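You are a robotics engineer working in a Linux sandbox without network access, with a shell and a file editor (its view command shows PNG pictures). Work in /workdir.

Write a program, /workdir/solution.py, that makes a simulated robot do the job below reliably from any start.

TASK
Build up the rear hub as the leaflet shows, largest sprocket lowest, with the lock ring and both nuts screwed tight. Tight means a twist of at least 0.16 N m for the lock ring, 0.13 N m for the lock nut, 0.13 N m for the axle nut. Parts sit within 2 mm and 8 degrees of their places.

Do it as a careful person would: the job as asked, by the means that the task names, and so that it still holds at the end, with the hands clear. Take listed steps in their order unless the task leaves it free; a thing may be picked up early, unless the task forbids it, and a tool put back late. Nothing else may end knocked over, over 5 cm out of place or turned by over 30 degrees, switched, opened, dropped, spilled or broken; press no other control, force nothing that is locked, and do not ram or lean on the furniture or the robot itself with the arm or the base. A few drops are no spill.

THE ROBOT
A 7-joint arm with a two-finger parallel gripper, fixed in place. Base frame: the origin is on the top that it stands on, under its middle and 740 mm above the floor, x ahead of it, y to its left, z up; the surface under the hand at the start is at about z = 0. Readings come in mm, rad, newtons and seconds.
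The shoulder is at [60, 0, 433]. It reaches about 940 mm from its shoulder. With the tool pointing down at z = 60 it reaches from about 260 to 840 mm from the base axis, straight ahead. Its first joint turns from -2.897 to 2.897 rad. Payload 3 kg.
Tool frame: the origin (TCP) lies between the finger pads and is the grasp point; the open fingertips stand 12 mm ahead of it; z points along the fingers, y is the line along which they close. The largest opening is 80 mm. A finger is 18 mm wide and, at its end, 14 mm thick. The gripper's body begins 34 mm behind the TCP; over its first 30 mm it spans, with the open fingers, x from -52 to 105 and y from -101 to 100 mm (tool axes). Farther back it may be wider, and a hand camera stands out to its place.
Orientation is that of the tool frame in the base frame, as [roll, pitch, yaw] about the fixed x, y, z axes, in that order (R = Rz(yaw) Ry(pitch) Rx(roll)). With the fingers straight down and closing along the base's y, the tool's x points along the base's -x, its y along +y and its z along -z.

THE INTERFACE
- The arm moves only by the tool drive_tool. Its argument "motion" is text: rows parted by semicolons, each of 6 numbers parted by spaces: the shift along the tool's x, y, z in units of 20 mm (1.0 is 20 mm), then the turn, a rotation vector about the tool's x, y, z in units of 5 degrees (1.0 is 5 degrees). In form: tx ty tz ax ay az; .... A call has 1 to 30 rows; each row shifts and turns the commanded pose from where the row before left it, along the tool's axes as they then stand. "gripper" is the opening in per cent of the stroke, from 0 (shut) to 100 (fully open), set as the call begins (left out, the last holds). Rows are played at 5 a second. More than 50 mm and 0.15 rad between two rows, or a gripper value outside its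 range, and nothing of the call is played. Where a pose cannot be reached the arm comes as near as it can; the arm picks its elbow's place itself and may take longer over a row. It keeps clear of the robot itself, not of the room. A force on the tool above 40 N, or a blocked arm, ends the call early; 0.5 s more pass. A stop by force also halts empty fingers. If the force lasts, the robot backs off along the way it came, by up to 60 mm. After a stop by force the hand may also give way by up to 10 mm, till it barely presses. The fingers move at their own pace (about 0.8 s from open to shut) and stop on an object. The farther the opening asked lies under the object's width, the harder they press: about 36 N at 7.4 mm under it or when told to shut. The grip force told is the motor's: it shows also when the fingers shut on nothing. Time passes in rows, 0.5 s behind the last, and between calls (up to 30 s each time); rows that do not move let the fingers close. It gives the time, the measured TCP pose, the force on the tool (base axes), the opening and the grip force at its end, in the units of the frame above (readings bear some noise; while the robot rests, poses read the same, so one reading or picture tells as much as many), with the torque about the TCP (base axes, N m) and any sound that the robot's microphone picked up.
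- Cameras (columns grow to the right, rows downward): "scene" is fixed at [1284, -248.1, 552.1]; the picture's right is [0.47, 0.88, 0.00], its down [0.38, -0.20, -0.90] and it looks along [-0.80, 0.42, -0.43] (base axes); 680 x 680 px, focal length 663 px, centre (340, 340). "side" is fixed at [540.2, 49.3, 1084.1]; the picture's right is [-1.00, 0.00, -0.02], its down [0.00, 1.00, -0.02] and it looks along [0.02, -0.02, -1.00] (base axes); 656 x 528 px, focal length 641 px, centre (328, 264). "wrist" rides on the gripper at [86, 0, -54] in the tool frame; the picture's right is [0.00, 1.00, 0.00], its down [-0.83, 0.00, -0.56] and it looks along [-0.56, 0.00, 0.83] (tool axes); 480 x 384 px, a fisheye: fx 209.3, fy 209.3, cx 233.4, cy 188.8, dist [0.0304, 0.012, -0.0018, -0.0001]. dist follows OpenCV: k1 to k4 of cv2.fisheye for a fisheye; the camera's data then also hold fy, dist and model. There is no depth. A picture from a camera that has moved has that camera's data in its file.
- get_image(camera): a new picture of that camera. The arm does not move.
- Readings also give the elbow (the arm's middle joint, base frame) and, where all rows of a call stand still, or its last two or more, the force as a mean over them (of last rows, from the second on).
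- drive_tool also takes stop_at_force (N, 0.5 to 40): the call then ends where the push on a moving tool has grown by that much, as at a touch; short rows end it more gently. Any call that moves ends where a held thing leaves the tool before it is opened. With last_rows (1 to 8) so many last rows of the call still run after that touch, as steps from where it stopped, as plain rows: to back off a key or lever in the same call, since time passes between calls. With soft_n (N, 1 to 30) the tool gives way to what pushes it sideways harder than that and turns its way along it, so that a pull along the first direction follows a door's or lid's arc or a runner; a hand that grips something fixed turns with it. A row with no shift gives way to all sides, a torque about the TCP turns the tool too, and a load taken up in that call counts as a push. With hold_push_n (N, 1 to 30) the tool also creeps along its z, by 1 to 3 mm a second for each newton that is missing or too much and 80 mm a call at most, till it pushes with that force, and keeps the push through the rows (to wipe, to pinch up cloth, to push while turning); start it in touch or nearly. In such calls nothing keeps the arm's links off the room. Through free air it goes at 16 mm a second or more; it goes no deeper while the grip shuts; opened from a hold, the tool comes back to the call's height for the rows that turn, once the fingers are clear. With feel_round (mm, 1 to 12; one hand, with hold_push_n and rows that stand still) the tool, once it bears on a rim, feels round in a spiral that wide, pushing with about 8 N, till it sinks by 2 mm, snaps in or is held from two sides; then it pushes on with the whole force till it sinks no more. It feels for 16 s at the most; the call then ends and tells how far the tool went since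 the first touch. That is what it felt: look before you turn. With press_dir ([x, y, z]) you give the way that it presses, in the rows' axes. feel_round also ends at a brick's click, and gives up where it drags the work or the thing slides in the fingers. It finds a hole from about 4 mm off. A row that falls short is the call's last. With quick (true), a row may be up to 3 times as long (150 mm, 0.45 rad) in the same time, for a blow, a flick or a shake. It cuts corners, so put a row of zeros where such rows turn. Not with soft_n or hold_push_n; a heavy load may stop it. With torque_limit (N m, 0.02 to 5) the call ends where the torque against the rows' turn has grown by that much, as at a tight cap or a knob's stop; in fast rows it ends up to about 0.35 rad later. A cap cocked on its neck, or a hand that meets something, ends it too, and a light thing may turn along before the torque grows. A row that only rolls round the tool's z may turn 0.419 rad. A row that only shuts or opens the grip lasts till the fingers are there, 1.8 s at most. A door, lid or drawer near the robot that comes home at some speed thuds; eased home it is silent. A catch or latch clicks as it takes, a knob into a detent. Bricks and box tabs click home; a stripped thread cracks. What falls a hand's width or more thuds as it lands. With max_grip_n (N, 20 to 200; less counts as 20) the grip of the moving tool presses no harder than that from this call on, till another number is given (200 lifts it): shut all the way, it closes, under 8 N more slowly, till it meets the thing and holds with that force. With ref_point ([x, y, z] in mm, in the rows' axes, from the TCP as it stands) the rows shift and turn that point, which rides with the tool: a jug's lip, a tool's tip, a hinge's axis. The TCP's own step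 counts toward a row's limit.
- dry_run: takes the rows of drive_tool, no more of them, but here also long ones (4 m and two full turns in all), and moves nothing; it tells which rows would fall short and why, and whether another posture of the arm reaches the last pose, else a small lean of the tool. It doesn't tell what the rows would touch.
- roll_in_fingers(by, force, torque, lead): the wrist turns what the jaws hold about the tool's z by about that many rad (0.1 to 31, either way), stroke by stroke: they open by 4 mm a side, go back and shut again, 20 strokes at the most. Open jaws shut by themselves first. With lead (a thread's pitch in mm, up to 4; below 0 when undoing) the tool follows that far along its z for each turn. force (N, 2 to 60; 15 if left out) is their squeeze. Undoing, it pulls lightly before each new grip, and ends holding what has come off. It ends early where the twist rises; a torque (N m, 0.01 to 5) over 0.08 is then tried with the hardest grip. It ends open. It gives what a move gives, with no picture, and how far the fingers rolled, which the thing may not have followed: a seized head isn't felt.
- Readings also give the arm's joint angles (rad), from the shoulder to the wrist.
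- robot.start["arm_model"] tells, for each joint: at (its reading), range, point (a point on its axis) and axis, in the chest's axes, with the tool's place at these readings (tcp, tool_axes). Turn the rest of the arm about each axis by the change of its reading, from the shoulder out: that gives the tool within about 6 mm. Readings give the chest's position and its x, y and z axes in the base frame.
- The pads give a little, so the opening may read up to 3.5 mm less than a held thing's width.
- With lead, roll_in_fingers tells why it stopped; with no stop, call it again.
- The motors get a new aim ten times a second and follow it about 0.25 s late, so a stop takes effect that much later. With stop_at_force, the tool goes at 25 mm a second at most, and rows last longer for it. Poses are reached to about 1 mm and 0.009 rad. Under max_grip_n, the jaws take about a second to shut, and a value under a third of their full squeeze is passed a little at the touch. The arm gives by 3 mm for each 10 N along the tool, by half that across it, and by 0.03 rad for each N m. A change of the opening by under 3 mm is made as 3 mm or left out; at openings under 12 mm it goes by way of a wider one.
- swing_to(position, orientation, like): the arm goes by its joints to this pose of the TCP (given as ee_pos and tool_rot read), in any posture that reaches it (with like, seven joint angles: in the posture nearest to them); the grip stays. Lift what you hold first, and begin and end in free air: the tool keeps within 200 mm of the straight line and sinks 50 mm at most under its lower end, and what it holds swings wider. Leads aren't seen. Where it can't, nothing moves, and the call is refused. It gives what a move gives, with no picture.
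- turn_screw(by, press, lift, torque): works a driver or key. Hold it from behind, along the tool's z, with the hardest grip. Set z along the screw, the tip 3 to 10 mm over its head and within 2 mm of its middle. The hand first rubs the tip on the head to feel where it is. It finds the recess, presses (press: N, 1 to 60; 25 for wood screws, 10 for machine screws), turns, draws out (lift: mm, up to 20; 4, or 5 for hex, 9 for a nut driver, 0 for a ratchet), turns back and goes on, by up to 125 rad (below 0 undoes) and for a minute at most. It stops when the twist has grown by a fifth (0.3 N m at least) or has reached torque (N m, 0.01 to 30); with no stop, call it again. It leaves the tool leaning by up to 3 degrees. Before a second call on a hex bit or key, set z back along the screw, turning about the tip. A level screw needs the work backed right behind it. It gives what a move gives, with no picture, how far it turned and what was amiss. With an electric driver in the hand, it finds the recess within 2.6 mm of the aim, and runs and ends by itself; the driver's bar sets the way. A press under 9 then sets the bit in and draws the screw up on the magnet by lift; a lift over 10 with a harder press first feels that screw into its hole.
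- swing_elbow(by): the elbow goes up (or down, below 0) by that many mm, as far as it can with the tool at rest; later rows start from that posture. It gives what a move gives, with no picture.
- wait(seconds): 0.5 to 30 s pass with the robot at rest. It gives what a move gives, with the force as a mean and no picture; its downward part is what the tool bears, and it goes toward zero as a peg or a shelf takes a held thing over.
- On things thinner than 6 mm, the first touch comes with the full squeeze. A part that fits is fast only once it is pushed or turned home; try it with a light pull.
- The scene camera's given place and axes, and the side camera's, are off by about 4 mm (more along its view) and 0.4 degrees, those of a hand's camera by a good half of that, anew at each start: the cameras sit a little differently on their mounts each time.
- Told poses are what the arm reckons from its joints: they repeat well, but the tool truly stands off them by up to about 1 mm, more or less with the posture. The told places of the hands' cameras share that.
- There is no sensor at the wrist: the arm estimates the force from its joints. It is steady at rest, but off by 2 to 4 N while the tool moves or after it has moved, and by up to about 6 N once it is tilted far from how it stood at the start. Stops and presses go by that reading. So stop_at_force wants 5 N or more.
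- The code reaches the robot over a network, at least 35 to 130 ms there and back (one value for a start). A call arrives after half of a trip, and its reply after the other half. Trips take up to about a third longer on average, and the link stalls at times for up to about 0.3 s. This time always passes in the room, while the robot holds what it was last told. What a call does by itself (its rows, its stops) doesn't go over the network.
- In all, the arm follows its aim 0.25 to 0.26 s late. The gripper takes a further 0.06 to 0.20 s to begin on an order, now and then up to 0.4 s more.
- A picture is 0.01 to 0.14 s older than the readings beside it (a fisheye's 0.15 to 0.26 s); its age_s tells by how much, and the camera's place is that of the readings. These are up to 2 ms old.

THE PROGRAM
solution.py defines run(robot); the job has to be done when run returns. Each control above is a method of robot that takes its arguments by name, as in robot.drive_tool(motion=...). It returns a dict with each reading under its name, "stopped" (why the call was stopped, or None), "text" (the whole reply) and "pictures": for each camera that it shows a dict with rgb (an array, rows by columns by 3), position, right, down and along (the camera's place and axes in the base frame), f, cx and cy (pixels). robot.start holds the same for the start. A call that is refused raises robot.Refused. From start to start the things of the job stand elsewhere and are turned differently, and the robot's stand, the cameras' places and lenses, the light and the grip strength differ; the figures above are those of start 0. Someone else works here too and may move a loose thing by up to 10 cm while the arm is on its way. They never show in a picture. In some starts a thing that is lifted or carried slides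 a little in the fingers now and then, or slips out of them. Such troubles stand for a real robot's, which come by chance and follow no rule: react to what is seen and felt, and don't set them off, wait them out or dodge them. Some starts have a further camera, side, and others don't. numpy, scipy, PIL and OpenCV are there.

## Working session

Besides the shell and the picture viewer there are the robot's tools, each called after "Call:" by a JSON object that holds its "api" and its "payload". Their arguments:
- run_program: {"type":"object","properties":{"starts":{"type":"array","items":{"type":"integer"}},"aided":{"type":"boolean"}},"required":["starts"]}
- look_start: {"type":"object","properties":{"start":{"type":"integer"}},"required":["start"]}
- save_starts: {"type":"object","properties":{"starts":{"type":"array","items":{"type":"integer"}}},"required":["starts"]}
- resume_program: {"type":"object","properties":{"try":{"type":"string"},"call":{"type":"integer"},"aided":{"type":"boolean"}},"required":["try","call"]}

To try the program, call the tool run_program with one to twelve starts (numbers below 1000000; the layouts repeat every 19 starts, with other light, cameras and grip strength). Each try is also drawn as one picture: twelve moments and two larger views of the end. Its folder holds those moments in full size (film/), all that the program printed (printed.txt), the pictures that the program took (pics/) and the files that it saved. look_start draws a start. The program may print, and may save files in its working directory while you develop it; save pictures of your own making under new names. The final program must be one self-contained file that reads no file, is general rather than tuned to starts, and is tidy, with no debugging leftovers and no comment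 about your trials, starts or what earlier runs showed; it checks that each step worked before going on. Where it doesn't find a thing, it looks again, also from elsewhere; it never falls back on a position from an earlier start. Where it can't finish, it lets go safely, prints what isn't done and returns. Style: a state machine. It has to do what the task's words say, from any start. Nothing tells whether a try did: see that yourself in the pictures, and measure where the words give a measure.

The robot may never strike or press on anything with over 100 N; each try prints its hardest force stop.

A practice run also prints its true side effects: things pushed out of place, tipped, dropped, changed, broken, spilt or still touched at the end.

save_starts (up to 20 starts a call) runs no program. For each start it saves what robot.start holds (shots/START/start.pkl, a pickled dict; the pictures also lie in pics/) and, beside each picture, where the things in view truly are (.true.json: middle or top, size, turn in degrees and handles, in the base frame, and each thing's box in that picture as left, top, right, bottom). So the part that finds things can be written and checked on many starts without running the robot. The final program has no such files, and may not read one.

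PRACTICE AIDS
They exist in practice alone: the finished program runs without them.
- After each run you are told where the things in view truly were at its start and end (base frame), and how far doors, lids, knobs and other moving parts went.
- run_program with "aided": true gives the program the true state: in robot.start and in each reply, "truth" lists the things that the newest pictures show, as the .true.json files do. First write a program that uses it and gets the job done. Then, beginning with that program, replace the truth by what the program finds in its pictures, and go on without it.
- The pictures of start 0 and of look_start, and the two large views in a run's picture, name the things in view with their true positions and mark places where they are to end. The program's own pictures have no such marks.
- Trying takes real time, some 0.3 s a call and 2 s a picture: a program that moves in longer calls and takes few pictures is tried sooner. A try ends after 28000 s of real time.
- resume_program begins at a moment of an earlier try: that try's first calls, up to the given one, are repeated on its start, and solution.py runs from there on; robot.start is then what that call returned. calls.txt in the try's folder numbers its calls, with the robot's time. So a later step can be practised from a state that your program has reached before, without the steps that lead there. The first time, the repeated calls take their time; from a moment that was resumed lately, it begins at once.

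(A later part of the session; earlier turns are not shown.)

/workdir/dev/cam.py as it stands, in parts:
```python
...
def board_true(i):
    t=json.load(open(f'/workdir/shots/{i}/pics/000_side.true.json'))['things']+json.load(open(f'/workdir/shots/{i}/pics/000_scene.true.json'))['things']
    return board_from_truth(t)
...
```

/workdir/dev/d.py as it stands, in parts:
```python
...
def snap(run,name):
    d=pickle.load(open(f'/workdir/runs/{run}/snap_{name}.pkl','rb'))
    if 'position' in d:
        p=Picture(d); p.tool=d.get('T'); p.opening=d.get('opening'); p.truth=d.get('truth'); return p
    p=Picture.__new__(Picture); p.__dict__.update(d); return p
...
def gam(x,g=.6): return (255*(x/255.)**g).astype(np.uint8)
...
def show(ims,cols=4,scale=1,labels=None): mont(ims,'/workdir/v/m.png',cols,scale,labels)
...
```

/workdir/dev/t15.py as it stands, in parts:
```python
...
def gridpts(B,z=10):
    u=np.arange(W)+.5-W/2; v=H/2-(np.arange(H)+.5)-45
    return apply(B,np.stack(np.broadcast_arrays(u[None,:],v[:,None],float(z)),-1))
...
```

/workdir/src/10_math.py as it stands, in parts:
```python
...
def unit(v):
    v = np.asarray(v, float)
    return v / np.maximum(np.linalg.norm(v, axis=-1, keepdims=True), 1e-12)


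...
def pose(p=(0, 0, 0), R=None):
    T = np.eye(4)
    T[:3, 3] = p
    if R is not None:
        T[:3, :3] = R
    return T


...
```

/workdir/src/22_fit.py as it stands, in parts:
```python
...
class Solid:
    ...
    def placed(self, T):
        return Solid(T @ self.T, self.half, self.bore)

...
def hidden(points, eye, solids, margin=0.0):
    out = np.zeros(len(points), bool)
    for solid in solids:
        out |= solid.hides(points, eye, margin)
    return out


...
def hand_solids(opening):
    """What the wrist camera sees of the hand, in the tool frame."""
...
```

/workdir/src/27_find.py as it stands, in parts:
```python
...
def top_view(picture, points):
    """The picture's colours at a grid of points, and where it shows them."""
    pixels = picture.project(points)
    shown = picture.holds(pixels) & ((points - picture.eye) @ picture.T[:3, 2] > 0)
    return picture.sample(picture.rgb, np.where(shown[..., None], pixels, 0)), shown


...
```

```bash
cd /workdir && cat src/60_job.py
```

```text
# ---------------------------------------------------------------- the job

DOWN = turn(EY, 180)


class Job:
    """A state machine: each state is a method that returns the next state."""

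    def __init__(self, robot):
        self.arm = Arm(robot)
        self.room = self.arm.room
        self.parts, self.hub_shape = kit(), hub_shape()
        self.board = self.hub = None
        self.stack = []
        self.part = self.held = None

    def run(self):
        state = self.survey
        while state is not None:
            state = state()

    # ------------------------------------------------------------ what is where

    def furnish(self):
        things = self.room.things
        things['board'] = [solid.placed(self.board) for solid in furniture(self.parts)]
        things['hub'] = [solid.placed(self.hub) for solid in self.hub_shape.solids]
        for part in self.parts:
            if part in self.stack:
                part.pose = self.hub @ pose((0, 0, part.seat), turn(EZ, part.phase))
            things[part.name] = [] if part.pose is None else [solid.placed(part.pose) for solid in part.solids]

    def blockers(self, picture, *skip):
        solids = self.room.solids(('table', 'column') + skip)
        if self.held is not None and self.part.name not in skip:
            solids += [solid.placed(picture.tool @ self.held) for solid in self.part.solids]
        return solids

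    def measure_hub(self, pictures):
        """The hub stands loose on the board: find where it is now."""
        hub, fits = shifted(self.hub, -self.hub[2, 3] * EZ), []
        sights = [Sight(picture, self.hub_shape, lambda x: hub @ pose(x[:3], turn(EZ, x[3])),
                        self.blockers(picture, 'hub', 'board')) for picture in pictures]
        for spread in ((1.2, 1.2, 0.4, 0.5), (5, 5, 0.4, 4)):
            fits.append(Fit(sights, spread))
            note('hub', fits[-1])
            if fits[-1].score > 0.42:
                break
        fit = fits[-1] if fits[-1].score > 1.15 * fits[0].score else fits[0]
        if fit.score < 0.22:
            raise Trouble('the hub is not where it was')
        self.hub = sights[0].place(fit.x)
        self.furnish()

    def measure_part(self, pictures, spread):
        part, start = self.part, self.part.pose
        fit = Fit([Sight(picture, part.shape, lambda x: start @ nudge(x), self.blockers(picture, part.name))
                   for picture in pictures], spread)
        note(part.name, fit)
        if fit.score < 0.25:
            raise Trouble('the %s is not where it was' % part.name)
        part.pose = start @ nudge(fit.x)
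        self.furnish()

    # ------------------------------------------------------------ states: getting to know the bench

    def set_board(self, board):
        self.board = self.hub = board
        for part in self.parts:
            part.pose = None if part.home is None else board @ part.home
        self.furnish()

    def survey(self):
        arm = self.arm
        found = [find_board(Picture(data), self.parts) for data in arm.robot.start['pictures'].values()]
        score, board = max(found, key=lambda result: result[0])
        self.set_board(board)
        over = [[pose(board[:3, 3] + 310 * EZ, turn(EZ, yaw) @ DOWN)] for yaw in range(0, 360, 30)]
        arm.go(arm.choose([(0.2 * gap(poses[0], arm.T)[1], poses) for poses in over])[1])
        picture = arm.look()
        score, board = find_board(picture, self.parts)
        self.set_board(board)
        fit = Fit(self.board_sights(picture, lambda x: board @ pose(x[:3], turn(EZ, x[3]))), (7, 7, 0.01, 2), search=5000)
        note('board', fit)
        self.set_board(fit.sights[0].place(fit.x))
        return self.calibrate

    def board_sights(self, picture, place):
        sights = [Sight(picture, self.hub_shape, place)]
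        for part in self.parts:
            if part.kind == 'spacer':
                sights.append(Sight(picture, part.shape, lambda x, part=part: place(x) @ part.home, self.room.things['hub']))
        return sights

    def calibrate(self):
        """Find how the wrist camera truly sits, from pictures of the hub as the hand rolls above it."""
        arm, board = self.arm, self.board
        sweeps = [[pose(board[:3, 3] + (TIP + 28) * EZ, turn(EZ, yaw + way * i) @ DOWN) for i in range(4)]
                  for yaw in range(0, 360, 20) for way in (-80, 80)]
        poses = arm.choose([(0.1 * gap(poses[0], arm.T)[1], poses) for poses in sweeps])[1]
        arm.go(poses)
        pictures = [arm.look()]
        for T in poses[1:]:
            arm.move(T, spin=0.41, rest=1)
            pictures.append(arm.look())

        def seen_from(C):
            return lambda x: C @ inverse(nudge(x[4:])) @ inverse(C) @ board @ pose(x[:3], turn(EZ, x[3]))

        sights = [sight for picture in pictures for sight in self.board_sights(picture, seen_from(picture.T))]
        fit = Fit(sights, (2.5, 2.5, 0.2, 0.7, 1.5, 1.5, 1.5, 0.25, 0.25, 0.25), search=8000)
        note('calibration', fit)
        arm.mount = arm.mount @ nudge(fit.x[4:])
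        self.set_board(board @ pose(fit.x[:3], turn(EZ, fit.x[3])))
        return self.next_part

    def next_part(self):
        if len(self.stack) == 14:
            return None
        self.part = self.parts[len(self.stack)]
        return {'plate': self.pinch_plate, 'cog': self.take_cog, 'spacer': self.take_spacer}[self.part.kind]

    # ------------------------------------------------------------ states: picking up

    def close_on(self, T, lift):
        """Go down round the part, shut the fingers and lift it."""
        arm, part = self.arm, self.part
        arm.settle(T, 0.35)
        arm.grip(0)
        self.held = inverse(arm.T) @ part.pose
        note('gripped', arm.opening, arm.reply['finger_force'], self.held[:3, 3])
        part.pose = None
        self.furnish()
        arm.load = load_balls(part, self.held)
        arm.move(*[shifted(arm.aim, share * lift * EZ) for share in (0.1, 0.3, 1)], step=30)

    def pinch_plate(self):
        arm, part = self.arm, self.part
        options = []
        for flip, off in itertools.product((1, -1), (0, -15, 15, -25, 25)):
            grip = face_grip(part, bearing(part.pose[2, :2]) + off, flip)
            T, across = part.pose @ grip, part.pose[:3, 2]
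            poses = [shifted(T, 32 * EZ + side * 65 * across) for side in (-1, 1)] + [shifted(T, 32 * EZ), T, shifted(T, 110 * EZ)]
            if self.room.hand_clearance(poses, hand_balls(18), (part.name,)).min() > 3:
                options.append((abs(off) / 50, poses, grip))
        _, poses, grip = arm.choose(options)
        arm.go(poses)
        pictures = [arm.look()]
        arm.move(poses[1], rest=1, opening=18)
        pictures.append(arm.look())
        self.measure_part(pictures, (1.5, 1.5, 1, 1, 0.3, 2))
        T = part.pose @ grip
        arm.move(shifted(T, 32 * EZ))
        self.close_on(T, 110)
        flip = np.sign(self.held[1, 2])
        self.held = pose(self.held[:3, 3] * (1, 0, 1), axes(flip * EY, self.held[:3, 0]))
        arm.level = True
        return self.thread_plate

    def rim_reach(self):
        """How far the fingertips may stand under the part while it is let onto the splines."""
        floor = max(other.seat + other.above for other in self.stack if other.kind != 'spacer')
        return float(np.clip(157 - floor, 4.2, 9))

    def take_across(self, grips, width):
        """Grip the part across its diameter with the best of the (cost, grip)s."""
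        arm, part = self.arm, self.part
        opening = min(80, width + 14)
        rise = 12 + (part.radius if abs(part.pose[2, 2]) < 0.5 else 2)
        options = []
        for cost, grip in grips:
            T = part.pose @ grip
            way = [shifted(T, height * EZ) for height in np.linspace(0, rise, 4)]
            clear = self.room.hand_clearance(way, hand_balls(opening), (part.name,)).min()
            if clear > 1.5:
                options.append((cost + 0.1 * max(0, 6 - clear), [way[-1], T], grip))
        _, poses, grip = arm.choose(options)
        if arm.opening < opening - 3:
            arm.grip(opening)
        arm.go(poses)
        arm.grip(opening)
        self.measure_part([arm.look()], (1.5, 1.5, 0.7, 1, 1, 2))
        self.close_on(part.pose @ grip, rise)

    def take_cog(self):
        part = self.part
        up, pitch = bearing(part.pose[2, :2]), 360.0 / part.teeth
        arounds = [a for a in np.arange(part.teeth) * pitch + 90 + pitch / 2 if abs((a - up + 180) % 360 - 180) < 25]
        self.take_across([(abs(lean - 65) / 60 + abs((a - up + 180) % 360 - 180) / 60, rim_grip(a, lean, self.rim_reach()))
                          for a in arounds for lean in range(50, 76, 5)], 2 * part.radius)
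        return self.thread_ring

    def take_spacer(self):
        self.take_across([(abs(lean - 50) / 60 + abs(off) / 200, rim_grip(side + off, lean, self.rim_reach()))
                          for side in (90, 270) for off in (0, 15, -15, 30, -30, 45, -45) for lean in (42, 46, 50, 55)], 41)
        return self.thread_ring

    # ------------------------------------------------------------ states: onto the freehub

    def tool_for(self, height, phase, x=0.0, y=0.0):
        """The tool pose that puts the held part on the hub's axis at this height."""
        return self.hub @ pose((x, y, height), turn(EZ, phase)) @ inverse(self.held)

    def lowest(self, phase, opening):
        """The least height to which the open hand can bring the part."""
        heights = np.arange(RIM + 2, max(self.part.seat, 140), -0.5)
        clear = self.room.hand_clearance([self.tool_for(h, phase) for h in heights], hand_balls(opening))
        free = np.cumprod(clear > 0.6).astype(bool)
        return heights[free][-1] if free[0] else None

    def plan_threading(self, opening, before, after):
        """Choose from which side the hand brings the part; before and after are its offsets (tool frame)."""
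        part, options = self.part, []
        for phase in np.arange(0, 360, SPLINE if part.teeth else 20):
            low = self.lowest(phase, opening)
            if low is not None:
                above, deep = self.tool_for(TIP + 12, phase), self.tool_for(low, phase)
                poses = [above @ pose(before), above, deep, deep @ pose(after), shifted(deep @ pose(after), 70 * EZ)]
                options.append((0.1 * max(0, low - 155) + 0.1 * gap(above, self.arm.T)[1], poses, phase))
        _, poses, part.phase = self.arm.choose(options)
        self.arm.go(poses)

    def held_on_hub(self):
        """Where the held part's origin is in the hub's frame."""
        return apply(inverse(self.hub), (self.arm.T @ self.held)[:3, 3])

    def work_onto_splines(self, low):
        """Push the held part down the freehub; where it catches, circle and twist it under a light load."""
        arm, part = self.arm, self.part
        arm.settle(self.tool_for(RIM + 3, part.phase))
        slack = arm.aim @ inverse(arm.T)
        x = y = 0.0
        for size in (1.0, 1.4, 1.4, 1.9, 1.9, 2.5, 2.5, None):
            here = self.held_on_hub()
            stopped = arm.drive(shifted(arm.aim, (low - here[2] - 0.5) * EZ), step=1.5, stop_at_force=6)
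            here = self.held_on_hub()
            note('   ->', stopped, here, 'low', low, arm.reply['force'])
            if here[2] < low + 0.8 or here[2] < 154:
                return
            if size is None:
                break
            if here[2] < RIM - 1.8:
                x, y, size = here[0], here[1], 0.5
            spiral = [(*heading(40 * i)[:2] * size * min(1, i / 12), 0) for i in range(1, 20)]
            twists = [(0, 0, share * (1.5 + size)) for share in (0.5, 1, 0.5, 0, -0.5, -1, -0.5, 0)] if part.teeth else [(0, 0, 0)]
            arm.drive(*[slack @ self.tool_for(here[2] - 1.0, part.phase + spin, x + dx, y + dy)
                        for dx, dy, spin in spiral + twists], stop_at_force=12)
            note('   wiggle', self.held_on_hub(), arm.reply['force'], arm.opening)
        if here[2] > 156.5:
            raise Trouble('the %s does not go on' % part.name)

    def thread_plate(self):
        arm, part = self.arm, self.part
        after = (0, 0, -26)
        self.plan_threading(1.8, (-47, 0, -37), after)
        pictures = [arm.look()]
        arm.move(self.tool_for(TIP + 12, part.phase), rest=1)
        pictures.append(arm.look())
        self.measure_hub(pictures)
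        arm.move(self.tool_for(TIP + 12, part.phase), self.tool_for(RIM + 8, part.phase), step=25, rest=1)
        pictures.append(arm.look())
        self.measure_hub(pictures)
        self.work_onto_splines(max(self.lowest(part.phase, 1.8), 150))
        arm.grip(5.5)
        released = arm.aim
        arm.move(released @ pose(after), step=8)
        over = shifted(released @ pose((0, 0, -10)), 22 * EZ)
        arm.move(shifted(arm.aim, 22 * EZ), over, opening=1, rest=1)
        stopped = arm.drive(shifted(over, (self.hub[2, 3] + part.seat + 18 - over[2, 3]) * EZ), step=4, stop_at_force=8)
        note('tap', stopped, arm.T[2, 3] - part.seat)
        arm.move(shifted(released @ pose((0, 0, -20)), 45 * EZ), rest=1)
        return self.check_seat

    def measure_held(self, pictures):
        """Where the held part and the hub are, from the same pictures."""
        part, held = self.part, self.held
        sights = [Sight(picture, part.shape, lambda x, T=picture.tool: T @ held @ nudge(x), self.blockers(picture, part.name))
                  for picture in pictures]
        fit = Fit(sights, (1.5, 1.5, 1, 3, 3, 3 if part.teeth else 0.1), search=4000)
        note('held', fit)
        if fit.score < 0.25:
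            raise Trouble('the %s is not in the hand' % part.name)
        self.held = held @ nudge(fit.x)

    def thread_ring(self):
        arm, part = self.arm, self.part
        opening = min(80, 2 * part.radius + 8)
        back = self.held[:3, :3] @ unit(inverse(self.held)[:3, :3] @ -EZ * (1, 1, 0))
        after = 30 * self.held[:3, 2] + 75 * back
        self.plan_threading(opening, 55 * back, 0 * after)
        pictures = [arm.look()]
        arm.move(self.tool_for(TIP + 12, part.phase), rest=1)
        pictures.append(arm.look())
        self.measure_held(pictures)
        self.measure_hub(pictures)
        arm.move(self.tool_for(TIP + 12, part.phase), self.tool_for(RIM + 8, part.phase), step=25, rest=1)
        pictures.append(arm.look())
        self.measure_held(pictures[-1:])
        self.measure_hub(pictures)
        self.work_onto_splines(self.lowest(part.phase, opening) or RIM)
        self.measure_held([arm.look()])
        arm.grip(opening)
        arm.move(shifted(arm.aim, 25 * EZ), arm.aim @ pose(after), rest=1)
        return self.check_seat

    def find_on_freehub(self, pictures):
        """The part's pose in the hub's frame: on its seat or caught higher up."""
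        part, fits = self.part, []
        blockers = [self.blockers(picture, part.name) for picture in pictures]
        for height in np.arange(part.seat, RIM + 4, 3.0):
            start = self.hub @ pose((0, 0, height), turn(EZ, part.phase))
            tilt = 1.0 if height == part.seat else 5.0
            sights = [Sight(picture, part.shape, lambda x, T=start: T @ nudge(x), solids) for picture, solids in zip(pictures, blockers)]
            fits.append(Fit(sights, (0.4, 0.4, 1.2, tilt, tilt, 1.5), search=600, rounds=2, most=400))
        best = max(fits, key=lambda fit: fit.score)
        note('seat', best, np.array([fit.score for fit in fits]))
        if best.score < 0.22:
            raise Trouble('the %s is not on the hub' % part.name)
        return inverse(self.hub) @ best.sights[0].place(best.x)

    def check_seat(self):
        arm, part = self.arm, self.part
        self.held, arm.load, arm.level = None, np.zeros((0, 4)), False
        picture = arm.look()
        part.pose = self.hub @ pose((0, 0, part.seat))
        self.furnish()
        self.measure_hub([picture])
        found = self.find_on_freehub([picture])
        part.pose = self.hub @ found
        self.furnish()
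        if found[2, 3] > part.seat + 1.6:
            return self.press_down
        self.stack.append(part)
        self.furnish()
        return self.next_part

    def press_down(self):
        """Push a part that has caught on the splines down, one finger on its high side."""
        arm, part = self.arm, self.part
        self.presses = getattr(self, 'presses', 0) + 1
        if self.presses > 8:
            raise Trouble('too many presses')
        found, opening = inverse(self.hub) @ part.pose, 38
        options = []
        for around, lean in itertools.product(range(0, 360, 15), (45, 55)):
            R = rim_grip(around, lean, 5)[:3, :3]
            tips = pose(-R @ (-9, 0, 12), R)
            above, deep = (self.hub @ shifted(tips, height * EZ) for height in (RIM + 14, part.seat + part.above))
            if self.room.hand_clearance([above, shifted(deep, 3 * EZ)], hand_balls(opening), (part.name,)).min() > 0.5:
                options.append((abs(unit(found[:2, 2]) @ heading(around)[:2]), [above, deep], None))
        _, (above, deep), _ = arm.choose(options)
        arm.grip(opening)
        arm.go([above, deep])
        stopped = arm.drive(deep, step=3, stop_at_force=14)
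        note('press', stopped, arm.T[2, 3] - deep[2, 3])
        arm.move(above, rest=1)
        return self.check_seat


def note(*things):
    pass


def run(robot):
    Job(robot).run()
```

```bash
cd /workdir && cat dev/log.py dev/d.py dev/ed.py dev/t14.py dev/t11.py dev/t15.py dev/x1.py dev/lg.sh dev/mockfit.py dev/mock.py; nproc; free -g; ls runs; df -h /workdir
```

```text
# ================================================================ dev layer
import time,pickle,os,traceback
np.set_printoptions(precision=2, suppress=True, linewidth=220)
_log=open('log.txt','w') if os.getcwd()!='/workdir' else None
_J={'n':0,'job':None,'fits':0}
def _fmt(t):
    if isinstance(t,Fit): return 'x%s err%s score %.2f sup %.0f'%(t.x,t.error,t.score,t.support)
    if isinstance(t,(float,np.floating)): return '%.2f'%t
    return str(t)
def note(*things):
    j=_J['job']; extra=''
    for t in things:
        if isinstance(t,Fit) and t.sights:
            _J['fits']+=1; extra=' #%d'%_J['fits']
            pickle.dump([(getattr(s.picture,'n',None),s.samples(t.x,1200)[1:3]) for s in t.sights],open('fit_%04d.pkl'%_J['fits'],'wb'))
    print('%6.1f c%d'%(j.arm.reply['t'],_J.get('calls',0)),*[_fmt(t) for t in things],extra,file=_log,flush=True)
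_look=Arm.look
def _logged_look(self,camera='wrist'):
    p=_look(self,camera); _J['n']+=1; p.n=_J['n']; j=_J['job']
    d=dict(p.__dict__); d.update(truth=self.seen.get('truth'),q=self.q,hub=j.hub,board=j.board,held=j.held,part=j.part and j.part.name,stack=[(x.name,getattr(x,'phase',0)) for x in j.stack],poses={x.name:x.pose for x in j.parts})
    pickle.dump(d,open('snap_%d.pkl'%p.n,'wb'))
    msg=''
    if j.part is not None and j.hub is not None and self.seen.get('truth'):
        guess=(self.T@j.held) if j.held is not None else j.part.pose
        key='spacer' if j.part.kind=='spacer' else j.part.name.split()[-1]
        c=[t for t in self.seen['truth'] if t['name'].endswith(key) and abs(t['size'][0]-2*j.part.radius)<2]
        if c and guess is None: guess=j.hub@pose((0,0,j.part.seat))
        if c:
            t=min(c,key=lambda t:np.linalg.norm(t['centre']-guess[:3,3]))
            msg='TRUE-guess %s z %d yaw %.0f (guess %.1f) tilt %d'%(t['centre']-guess[:3,3],t['centre'][2],t['yaw'],bearing(guess[:3,0]),t['tilt'])
    note('  pic',p.n,camera,msg); return p
Arm.look=_logged_look
class _Counting:
    def __init__(s,r): s._r=r; s.start=r.start; s.Refused=r.Refused
    def __getattr__(s,n):
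        f=getattr(s._r,n)
        def g(**k):
            _J['calls']=_J.get('calls',0)+1; d=f(**k)
            if n!='get_image':
                snd=[l for l in d['text'].split('\n') if 'sound' in l or 'hear' in l or 'microphone' in l]
                if d['stopped'] or snd or n in ('roll_in_fingers',): note('   ',n,(d['stopped'] or '')[:150],snd,d['text'].split('\n')[0][:300] if n=='roll_in_fingers' else '')
            return d
        return g
def _wrap(name):
    f=getattr(Job,name)
    def g(self,*a,**k):
        note('==',name,self.part.name if self.part else '','real %.0f cpu %.0f'%(time.time()-_J['t0'],time.process_time()))
        pickle.dump(_state(self),open('state_%04d.pkl'%_J.get('calls',0),'wb'))
        return f(self,*a,**k)
    g.__name__=name; setattr(Job,name,g)
def _state(j):
    a=j.arm
    return dict(board=j.board,hub=j.hub,held=j.held,part=j.part and j.part.name,stack=[p.name for p in j.stack],parts={p.name:(p.pose,getattr(p,'phase',0)) for p in j.parts},mount=a.mount,told=a.told_mount,aim=a.aim,load=a.load,level=a.level)
for _n in STATES_TO_LOG: _wrap(_n)
def run(robot):
    _J['t0']=time.time(); j=Job(_Counting(robot)); _J['job']=j
    try: j.run()
    except Exception:
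        note(traceback.format_exc()); print(traceback.format_exc().split('\n')[-2])
        try: j.arm.look(); j.arm.look('scene')
        except Exception: pass
    print('stack',len(j.stack),'real %.0f'%(time.time()-_J['t0']))
def _restore(j,path):
    s=pickle.load(open(path,'rb')); by={p.name:p for p in j.parts}; a=j.arm
    if s['board'] is not None: j.set_board(s['board'])
    j.hub=s['hub']; j.held=s['held']; j.part=by.get(s['part']); j.stack=[by[n] for n in s['stack']]
    for n,(T,ph) in s['parts'].items(): by[n].pose=T; by[n].phase=ph
    a.mount=s['mount']; a.told_mount=s['told']; a.aim=s['aim']; a.load=s['load']; a.level=s['level']
    j.furnish()
def _experiment(f,path=None):
    def run(robot):
        _J['t0']=time.time()
        if path and 'arm_model' not in robot.start:
            st=pickle.load(open('/workdir/shots/%s/start.pkl'%path.split('start')[1].split('/')[0],'rb'))
            s=dict(st); s.update({k:v for k,v in robot.start.items() if k!='pictures'})
        else: s=robot.start
        c=_Counting(robot); c.start=s
        if 'wrist' not in s.get('pictures',{}): s['pictures']=pickle.load(open('/workdir/shots/0/start.pkl','rb'))['pictures']
        j=Job(c); _J['job']=j
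        if path: _restore(j,path)
        try: f(j)
        except Exception:
            note(traceback.format_exc()); print(traceback.format_exc().split('\n')[-2])
    return run
import sys,os,glob,pickle,cv2,numpy as np
sys.path.insert(0,'/workdir/dev')
from mont import mont
np.set_printoptions(precision=2,suppress=True,linewidth=200)
for f in sorted(glob.glob('/workdir/src/*.py')): exec(compile(open(f).read(),f,'exec'))
def snap(run,name):
    d=pickle.load(open(f'/workdir/runs/{run}/snap_{name}.pkl','rb'))
    if 'position' in d:
        p=Picture(d); p.tool=d.get('T'); p.opening=d.get('opening'); p.truth=d.get('truth'); return p
    p=Picture.__new__(Picture); p.__dict__.update(d); return p
def rect(pic,T,w,h,res):
    u=(np.arange(int(w*res))+.5)/res-w/2; v=h/2-(np.arange(int(h*res))+.5)/res
    P=apply(T,np.stack(np.broadcast_arrays(u[None,:],v[:,None],0.),-1))
    uv=pic.project(P).astype(np.float32)
    return cv2.remap(pic.rgb,uv[...,0],uv[...,1],cv2.INTER_CUBIC)
def gam(x,g=.6): return (255*(x/255.)**g).astype(np.uint8)
def grid(im,w,h,res,st=10,o=(0,0)):
    im=im.copy()
    for y in np.arange(np.ceil((o[1]-h/2)/st)*st,o[1]+h/2,st):
        r=int((h/2-(y-o[1]))*res); im[r:r+1,::4]=(0,255,255); cv2.putText(im,'%g'%y,(0,r),0,.4,(255,255,0))
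    for x in np.arange(np.ceil((o[0]-w/2)/st)*st,o[0]+w/2,st):
        c=int((x-o[0]+w/2)*res); im[::4,c:c+1]=(0,255,255); cv2.putText(im,'%g'%x,(c,10),0,.4,(255,255,0))
    return im
def zoom(pic,P,half,k,pts=None,g=1):
    c=pic.project(P); M=np.array([[k,0,k*half-k*c[0]],[0,k,k*half-k*c[1]]],float)
    im=gam(cv2.warpAffine(pic.rgb,M,(int(2*half*k),)*2,flags=cv2.INTER_CUBIC),g)
    if pts is not None and len(pts):
        for u in np.round((pic.project(pts)-c+half)*k).astype(int).reshape(-1,2):
            if 0<=u[0]<im.shape[1] and 0<=u[1]<im.shape[0]: im[u[1],u[0]]=(0,255,0)
    return im
def show(ims,cols=4,scale=1,labels=None): mont(ims,'/workdir/v/m.png',cols,scale,labels)
if os.path.exists('/workdir/v/m.png'): os.remove('/workdir/v/m.png')
def overlay(fit,half=None,size=400,g=.7,which=None):
    out=[]
    for s in fit.sights if which is None else [fit.sights[i] for i in which]:
        pts,pix,n,o=s.samples(fit.x,1500)
        if not len(pix): out.append(np.zeros((size,size,3),np.uint8)); continue
        c=(pix.min(0)+pix.max(0))/2; h=half or (pix.max(0)-pix.min(0)).max()/2+6; k=size/2/h
        im=gam(cv2.warpAffine(s.picture.rgb,np.array([[k,0,k*h-k*c[0]],[0,k,k*h-k*c[1]]],float),(size,size),flags=cv2.INTER_CUBIC),g)
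        off,st=s.picture.edges_across(pix,n,3); near=(st*np.exp(-.5*(off/.7)**2)).max(1)
        for u,w in zip(np.round((pix-c+h)*k).astype(int),near):
            if 0<=u[0]<size and 0<=u[1]<size: im[u[1],u[0]]=(0,255,0) if w>.35 else (255,0,255)
        out.append(im)
    return out
def step6(x): return pose(x[:3],rotmat(np.radians(x[3:6])))
def scale(r,z=1,y=None): return np.diag([r,r if y is None else y,z,1.])
def rectangle(x,y): return [(-x,-y),(x,-y),(x,y),(-x,y)]
def pics14():
    x=pickle.load(open('/workdir/v/cal14.pkl','rb')); out={}
    for run in ('010_start14','004_start14'):
        for f in sorted(glob.glob(f'/workdir/runs/{run}/snap_*.pkl')):
            n=os.path.basename(f)[5:-4]; p=snap(run,n)
            if p.dist is None: continue
            p.T=p.T@step6(x[:6]); p.opening=p.opening or 80; out[n]=p
    return out,pose((520+x[6],75+x[7],0))
def fitview(run,nums,which=-1,half=None,size=400,g=.7,centre=None):
    """overlay of logged fits (same picture) """
    sets=[pickle.load(open(f'/workdir/runs/{run}/fit_{n:04d}.pkl','rb'))[which] for n in nums]
    pic=snap(run,sets[0][0]); pix=np.vstack([s[1][0] for s in sets]); n=np.vstack([s[1][1] for s in sets])
    p0=sets[0][1][0]
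    c=(p0.min(0)+p0.max(0))/2 if centre is None else np.array(centre,float); h=half or (p0.max(0)-p0.min(0)).max()/2+6; k=size/2/h
    im=gam(cv2.warpAffine(pic.rgb,np.array([[k,0,k*h-k*c[0]],[0,k,k*h-k*c[1]]],float),(size,size),flags=cv2.INTER_CUBIC),g)
    off,st=pic.edges_across(pix,n,3); near=(st*np.exp(-.5*(off/.7)**2)).max(1)
    for u,w in zip(np.round((pix-c+h)*k).astype(int),near):
        if 0<=u[0]<size and 0<=u[1]<size: cv2.circle(im,tuple(map(int,u)),size//500,(0,255,0) if w>.35 else (255,0,255),-1)
    return im
def sub(f,a,b):
    f='/workdir/'+f; s=open(f).read(); assert a in s,(f,a); open(f,'w').write(s.replace(a,b,1))
def cut(f,a,b,new):
    f='/workdir/'+f; s=open(f).read(); i=s.index(a); k=s.index(b,i); open(f,'w').write(s[:i]+new+s[k:])
exec(open('/workdir/dev/d.py').read())
import cam
def note(*a): pass
def restore(r,p):
    class R: start=cam.start(int(r.split('start')[1]))
    j=Job(R); j.set_board(p.board); j.hub=p.hub; by={x.name:x for x in j.parts}
    for n,T in p.poses.items(): by[n].pose=T
    for n,ph in p.stack: by[n].phase=ph; j.stack.append(by[n])
    j.part=by.get(p.part); j.held=p.held; j.furnish(); return j
if __name__=='__main__':
  ims=[]
  for r in sorted(glob.glob('/workdir/runs/012_*')):
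    r=os.path.basename(r)
    for n in range(2,60):
        try: p=snap(r,n)
        except: break
        if p.dist is None and p.held is not None and 'spacer' not in p.part and p.part[:2] in('sp','28','24','21'):
            w=snap(r,n-1); j=restore(r,p); part=j.part; p.tool=w.tool
            P=w.tool@j.held; hub=j.hub
            right,down=p.T[:3,0],p.T[:3,1]
            def cam_(x): return pose(right*x[0]+down*x[1])
            s=[Sight(p,j.hub_shape,lambda x:cam_(x)@hub,j.blockers(p,'hub','board'))]
            s+=[Sight(p,q.shape,lambda x,q=q:cam_(x)@q.pose,j.blockers(p,q.name)) for q in j.stack if q.kind!='spacer']
            s+=[Sight(p,part.shape,lambda x:cam_(x)@P,j.blockers(p,part.name))]
            f0=Fit(s,(6,6),search=2000)
            s[-1]=Sight(p,part.shape,lambda x:cam_(x)@pose(w.tool[:3,0]*x[2]+w.tool[:3,2]*x[3]+EZ*x[5])@P@pose(R=turn(EZ,x[4])),j.blockers(p,part.name))
            f=Fit(s,(.7,.7,2,2,2 if part.teeth else .1,.3),x=np.r_[f0.x,0,0,0,0])
            print(r[4:],p.part[:2],f.x,f.error[2:5],'%.2f'%f.score,'view.z %.2f dist %.0f'%(unit((hub[:3,3]-p.eye)*(1,1,0))@w.tool[:3,2],np.linalg.norm(hub[:3,3]-p.eye)))
            if p.part[:2]=='24':
                pts=np.vstack([apply(q.place(f.x),q.samples(f.x,1500)[0]) for q in s]); ims+=[zoom(p,hub[:3,3]+130*EZ,60,2.5,None,.7),zoom(p,hub[:3,3]+130*EZ,60,2.5,pts,.7)]
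  show(ims[::2]+ims[1::2],5)
exec(open('/workdir/dev/d.py').read())
import cam
def job(i):
    class R: start=cam.start(i)
    j=Job(R); o,Rr=cam.board_true(i); j.set_board(pose(o,Rr)); return j
def why(j,poses):
    r=j.room; Q=r.kin.postures(poses[0],None,100)
    if not len(Q): return 'no IK'
    paths,ok=r.kin.follow(Q,poses); paths=paths[ok]
    if not len(paths): return 'no follow'
    flat=paths.reshape(-1,7); c=r.arm_clearance(flat).reshape(paths.shape[:2]).min(1); s=r.kin.slack(paths).min(1); n=r.kin.dexterity(flat).reshape(paths.shape[:2]).min(1)
    i=np.argmax(np.minimum(c/35,1)+np.minimum(s/.35,1)+np.minimum(n/.2,1)); return 'c%.0f s%.2f n%.2f'%(c[i],s[i],n[i])
if __name__=='__main__':
  for i in (0,17,4,6,10,12):
    j=job(i); print(i,j.arm.kin.shoulder)
    for part in j.parts:
        if part.kind!='plate': continue
        out=[]
        for flip in (1,-1):
          for off in (-15,0,15):
            T=part.pose@face_grip(part,85+off,flip); out.append(why(j,[shifted(T,32*EZ),T,shifted(T,110*EZ)]))
        print('  ',part.name[:8],out); part.pose=None; j.furnish()
exec(open('/workdir/dev/d.py').read())
import cam
W,H=760,380
def gridpts(B,z=10):
    u=np.arange(W)+.5-W/2; v=H/2-(np.arange(H)+.5)-45
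    return apply(B,np.stack(np.broadcast_arrays(u[None,:],v[:,None],float(z)),-1))
if __name__=='__main__':
  ims=[]
  for i in (0,4,6,10):
    o,R=cam.board_true(i); B=pose(o,R); P=gridpts(B)
    pics=[snap(f'009_start{i}',f's{k}') for k in range(6)]
    best=np.full(P.shape[:2],-1.); out=np.zeros(P.shape[:2]+(3,),np.uint8)
    for p in pics:
        rgb,sh=top_view(p,P); w=sh*unit(p.eye-P)[...,2]*~hidden(P.reshape(-1,3),p.eye,[s.placed(p.tool) for s in hand_solids(p.opening)],3).reshape(P.shape[:2])
        rgb=cv2.GaussianBlur(rgb,(0,0),1)
        bg=cv2.medianBlur(rgb,51)
        rg,gb=tints(rgb); rg0,gb0=tints(bg)
        lum=np.log((rgb.astype(float).sum(2)+20)/(bg.astype(float).sum(2)+20))
        im=np.stack([128+(rg0+gb0-rg-gb)*500,128+lum*150,128+(gb-gb0-(rg-rg0))*400],-1).clip(0,255).astype(np.uint8)
        m=w>best; out[m]=im[m]; best[m]=w[m]
    ims.append(out)
  show(ims,2)
def x1(j):
    a=j.arm
    j.set_board(pose((520,75,0)))
    for name,T in (('lean',pose((520,75,300))@rim_grip(170,55,9)),('level',pose((520,75,300),turn(EZ,80))@face_grip(j.parts[1],85,1))):
        a.go([T]); e=lambda G:(a.T[:3,3]-G[:3,3]).round(1)
        note(name,'go',e(T))
        for k in range(4):
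            a.move(shifted(T,5*EZ),shifted(T,2.5*EZ),T,rest=1); note('updown',e(T))
        for k in range(2):
            a._note(a.robot.wait(seconds=2)); note('wait',e(T))
        for k in range(2):
            a.move(rest=3); note('rest',e(T))
        for k in range(1,6):
            G=shifted(T,-1.5*k*EZ); a.move(G); note('down',e(G))
        for k in range(1,7):
            G=shifted(T,-7.5*EZ+.3*k*EY); a.move(G); note('side',e(G))
        for k in range(5,-1,-1):
            G=shifted(T,-7.5*EZ+.3*k*EY); a.move(G); note('back',e(G))
        for k in range(4):
            G=shifted(T,.4*k*EY); a.move(*[shifted(G,heading(90*i+45)*1.6*(1-i/8)+EZ*(1-i/8)*(-1)**i) for i in range(9)],rest=1); note('dither',e(G))
        for k in range(3):
            G=shifted(T,-3*(k+1)*EZ+1.2*EY); a.move(G,step=.5); note('slow',e(G))
run=_experiment(x1)
#!/bin/bash
# lg.sh run from-pattern [lines]
awk -v p="$2" '$0~p{f=1} f' /workdir/runs/$1/log.txt | grep -v '^  *File\|^    [^ ]\|^     *[~^]\|^     *[a-z]\|next_part\|as much as was asked' | sed 's/  */ /g; s/\[ /[/g; s/ \]/]/g; s/err\[[^]]*\] //; s/ wrist//; s/TRUE-guess/T-g/; s/ real .*//' | cut -c1-${4:-150} | head -${3:-40}
import sys; sys.path.insert(0,'/workdir/dev')
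from mock import *
import cam
S=load(); os.makedirs('/tmp/mock',exist_ok=True); os.chdir('/tmp/mock'); S._log=open('/tmp/mock/log.txt','w')
class F(S.Fit):
    def __init__(s,sights,spread,x=None,**k):
        s.sights=sights; s.x=np.zeros(len(spread)) if x is None else np.array(x); s.error=np.array(spread)*.01; s.score=.6; s.support=300; sights[0].measure(s.x,np.array(spread),3,100)
S.Fit=F
for i in sys.argv[1:]:
    o,R=cam.board_true(int(i)); S.find_board=lambda p,parts:(8,S.pose(o,R))
    m=Mock(S,int(i)); t=time.time(); print('== start',i,end=' '); S.run(m); print('   calls',m.calls,'t %.0f'%m.t)
import sys,os,pickle,json,importlib.util,numpy as np,time
from scipy.spatial.transform import Rotation
def load(path='/workdir/solution.py'):
    spec=importlib.util.spec_from_file_location('sol',path); S=importlib.util.module_from_spec(spec); spec.loader.exec_module(S); return S
class Mock:
    class Refused(Exception): pass
    def __init__(s,S,i):
        s.S=S; s.start=pickle.load(open(f'/workdir/shots/{i}/start.pkl','rb'))
        s.start['truth']=json.load(open(f'/workdir/shots/{i}/pics/000_side.true.json'))['things']
        s.kin=S.Kinematics(s.start); s.q=np.array(s.start['joint angles']); s.T=S.pose(s.start['ee_pos'],Rotation.from_euler('xyz',s.start['tool_rot']).as_matrix())
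        s.mount=S.inverse(s.T)@S.camera_pose(s.start['pictures']['wrist']); s.t=0; s.op=80.; s.calls=0; s.held=None
    def reply(s,**k):
        s.calls+=1
        return dict(stopped=None,text='',t=s.t,ee_pos=list(s.T[:3,3]),tool_rot=list(Rotation.from_matrix(s.T[:3,:3]).as_euler('xyz')),force=[0,0,0],wrist_torque=[0,0,0],opening=s.op,finger_force=0,pictures={},**{'joint angles':list(s.q)},**k)
    def drive_tool(s,motion,gripper=None,**k):
        rows=[np.array(r.split(),float) for r in motion.split(';')]; assert 1<=len(rows)<=30
        if gripper is not None: s.op=gripper*.8
        for r in rows:
            assert np.linalg.norm(r[:3])*20<=50.01 and (np.radians(np.linalg.norm(r[3:])*5)<=0.1501 or (np.abs(r[3:5]).max()<1e-4 and abs(np.radians(r[5]*5))<=.419)),r
            T=s.T@s.S.pose(r[:3]*20,s.S.rotmat(np.radians(r[3:]*5)))
            p,ok=s.kin.follow(s.q[None],[s.T,T]); s.q=p[0,-1]; s.T=T; s.t+=.2
            if not ok[0]: print('MOCK: row falls short')
        s.t+=.6; return s.reply()
    def swing_to(s,position,orientation,like):
        s.T=s.S.pose(position,Rotation.from_euler('xyz',orientation).as_matrix()); q=s.kin.solve(np.array([like]),s.T,5)[0][0]; s.t+=1+1.5*np.abs(q-s.q).max(); s.q=q; return s.reply()
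    def roll_in_fingers(s,**k): s.t+=5; return s.reply()
    def wait(s,seconds): s.t+=seconds; return s.reply()
    def get_image(s,camera):
        p=dict(s.start['pictures'][camera])
        if camera=='wrist':
            C=s.T@s.mount; p.update(position=C[:3,3],right=C[:3,0],down=C[:3,1],along=C[:3,2])
        return dict(pictures={camera:p},truth=s.start['truth'],text='',stopped=None)
if __name__=='__main__':
    S=load(); os.makedirs('/tmp/mock',exist_ok=True); os.chdir('/tmp/mock')
    for i in sys.argv[1:]:
        print('== start',i); m=Mock(S,int(i)); S.run(m); print('calls',m.calls,'t',m.t)
2
               total        used        free      shared  buff/cache   available
Mem:               3           0           3           0           0           3
Swap:              0           0           0
003_start0
004_start14
005_start15
006_start14
007_start1
008_start0
008_start10
008_start4
008_start6
009_start0
009_start10
009_start4
009_start6
010_start14
011_start0
011_start10
011_start17
011_start4
012_start0
012_start10
012_start17
012_start4
012_start6
013_start1
013_start11
013_start14
013_start17
013_start4
013_start6
014_start0
Filesystem      Size  Used Avail Use% Mounted on
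/dev/vda        252G  2.8G   79G   4% /
```

View /workdir/start0/pics/000_side.png

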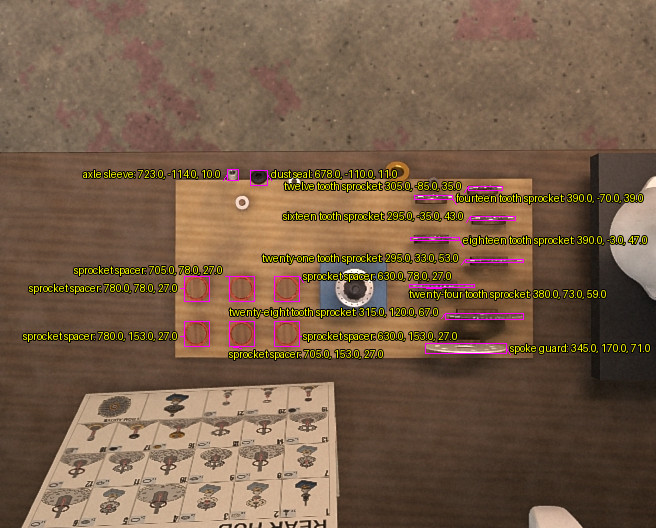

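```bash
cd /workdir && cat dev/cam.py dev/mont.py; cat start0/pics/000_side.true.json 2>/dev/null | head -50; ls shots | head -30; ls runs/009_start0; python dev/t15.py
```

```text
import numpy as np, cv2, pickle
def proj(pic,P):
    P=np.asarray(P,float); Rc=np.column_stack([pic['right'],pic['down'],pic['along']])
    X=(P-pic['position'])@Rc
    if 'dist' in pic and pic.get('model')=='fisheye':
        r=np.hypot(X[...,0],X[...,1])+1e-9; th=np.arctan2(r,X[...,2]); k=pic['dist']; t2=th*th
        td=th*(1+t2*(k[0]+t2*(k[1]+t2*(k[2]+t2*k[3]))))
        return np.stack([pic['cx']+pic['f']*td*X[...,0]/r,pic['cy']+pic['fy']*td*X[...,1]/r],-1)
    return np.stack([pic['cx']+pic['f']*X[...,0]/X[...,2],pic['cy']+pic['f']*X[...,1]/X[...,2]],-1)
def plane(pic,o,ex,ey,w,h,res):
    """picture of the plane through o; ex to the right, ey up; w x h mm, res px/mm"""
    u=(np.arange(int(w*res))+.5)/res-w/2; v=h/2-(np.arange(int(h*res))+.5)/res
    P=np.array(o,float)+u[None,:,None]*np.array(ex,float)+v[:,None,None]*np.array(ey,float)
    uv=proj(pic,P).astype(np.float32)
    return cv2.remap(pic['rgb'],uv[...,0],uv[...,1],cv2.INTER_CUBIC)
def grid(im,w,h,res,st=10,o=(0,0)):
    im=im.copy()
    for y in np.arange(np.ceil((o[1]-h/2)/st)*st,o[1]+h/2,st):
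        r=int((h/2-(y-o[1]))*res); im[r:r+1,::4]=(0,255,255); cv2.putText(im,'%g'%y,(0,r),0,.4,(255,255,0))
    for x in np.arange(np.ceil((o[0]-w/2)/st)*st,o[0]+w/2,st):
        c=int((x-o[0]+w/2)*res); im[::4,c:c+1]=(0,255,255); cv2.putText(im,'%g'%x,(c,10),0,.4,(255,255,0))
    return im
def gam(x,g=.6): return (255*(x/255.)**g).astype(np.uint8)
def L(run,n): return pickle.load(open(f'/workdir/runs/{run}/snap_{n}.pkl','rb'))
import json,os
def board_true(i):
    t=json.load(open(f'/workdir/shots/{i}/pics/000_side.true.json'))['things']+json.load(open(f'/workdir/shots/{i}/pics/000_scene.true.json'))['things']
    return board_from_truth(t)
REF={'spoke guard':(-175,95),'twenty-eight tooth sprocket':(-205,45),'twenty-four tooth sprocket':(-140,-2),'twenty-one tooth sprocket':(-225,-42),'eighteen tooth sprocket':(-130,-78),'sixteen tooth sprocket':(-225,-110),'fourteen tooth sprocket':(-130,-145),'twelve tooth sprocket':(-215,-160)}
def board_from_truth(t):
    s=[x for x in t if x['name'] in REF and x['tilt']==90]
    a=np.radians(s[0]['yaw']); R=np.array([[np.cos(a),-np.sin(a),0],[np.sin(a),np.cos(a),0],[0,0,1]])
    o=np.mean([np.array(x['centre'][:2])-R[:2,:2]@REF[x['name']] for x in s],0)
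    return np.r_[o,0],R
def start(i): return pickle.load(open(f'/workdir/shots/{i}/start.pkl','rb'))
IDS=sorted(int(x) for x in os.listdir('/workdir/shots'))
import sys,pickle,glob,cv2,numpy as np
def mont(imgs,out,cols=2,scale=2,labels=None):
    h=max(i.shape[0] for i in imgs); w=max(i.shape[1] for i in imgs)
    H,W=int(round(h*scale)),int(round(w*scale))
    rows=(len(imgs)+cols-1)//cols
    M=np.zeros((rows*H,cols*W,3),np.uint8)
    for k,im in enumerate(imgs):
        if im.ndim==2: im=np.dstack([im]*3)
        im=cv2.resize(np.clip(im,0,255).astype(np.uint8),None,fx=scale,fy=scale,interpolation=cv2.INTER_CUBIC if scale>=1 else cv2.INTER_AREA)
        if labels: cv2.putText(im,str(labels[k]),(5,20),0,0.6,(255,255,0),1)
        M[(k//cols)*H:(k//cols)*H+im.shape[0],(k%cols)*W:(k%cols)*W+im.shape[1]]=im[:H,:W]
    cv2.imwrite(out,M[...,::-1])
if __name__=='__main__':
    d=sys.argv[1]; names=sys.argv[2].split(',')
    cols=int(sys.argv[3]) if len(sys.argv)>3 else 2; sc=float(sys.argv[4]) if len(sys.argv)>4 else 2
    mont([pickle.load(open(f'{d}/snap_{n}.pkl','rb'))['rgb'] for n in names],'/workdir/v/m.png',cols,sc,names)
0
1
10
1000
1001
1002
1003
11
12
13
14
15
16
17
18
19
2
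20
21
22
23
24
25
26
27
28
3
38
4
5
calls.txt
film
film.png
pics
printed.txt
snap_h0.pkl
snap_h1.pkl
snap_h2.pkl
snap_h3.pkl
snap_p0.pkl
snap_p1.pkl
snap_s0.pkl
snap_s1.pkl
snap_s2.pkl
snap_s3.pkl
snap_s4.pkl
snap_s5.pkl
solution.py
```

```bash
cd /workdir && cat > dev/t16.py <<'E'
exec(open('/workdir/dev/t15.py').read().split("if __name__")[0])
ims=[]
for i in (0,4,6,10):
    o,R=cam.board_true(i); B=pose(o,R); P=gridpts(B)
    pics=[snap(f'009_start{i}',f's{k}') for k in range(6)]
    best=np.full(P.shape[:2],-1.); out=np.zeros(P.shape[:2]+(3,),np.uint8)
    for p in pics:
        rgb,sh=top_view(p,P); w=sh*unit(p.eye-P)[...,2]*~hidden(P.reshape(-1,3),p.eye,[s.placed(p.tool) for s in hand_solids(p.opening)],3).reshape(P.shape[:2])
        m=w>best; out[m]=rgb[m]; best[m]=w[m]
    ims.append(gam(out,.75))
show(ims,2)
E
python dev/t16.py; cat dev/e5.py | head -30
```

```text
def run(robot):
    t0=time.time()
    a=Arm(robot); B=board_from_truth(robot.start['truth']); furnish0(a.room,B)
    P=lambda *p: apply(B,p)
    def v(name,target,*eyes):
        try: keep(name,a.view(P(*target),[P(*e) for e in eyes]),a,B=B)
        except Trouble as e: print(name,'FAILED',e)
    v('h0',(0,0,100),(0,-10,300))
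    v('h1',(0,0,130),(0,-100,240))
    v('h2',(0,0,130),(100,0,240))
    v('h3',(0,0,130),(-100,0,240))
    for i,(x,y) in enumerate([(-190,-110),(-40,-140),(110,-130),(260,-130),(290,40),(140,40)]):
        v('s%d'%i,(x,y,0),(x,y,190),(x,y-30,220),(x*.8,y-40,260))
    v('p0',(-175,95,71),(-175,175,150))
    v('p1',(-130,-145,39),(-130,-225,110))
    print('real',time.time()-t0)
```

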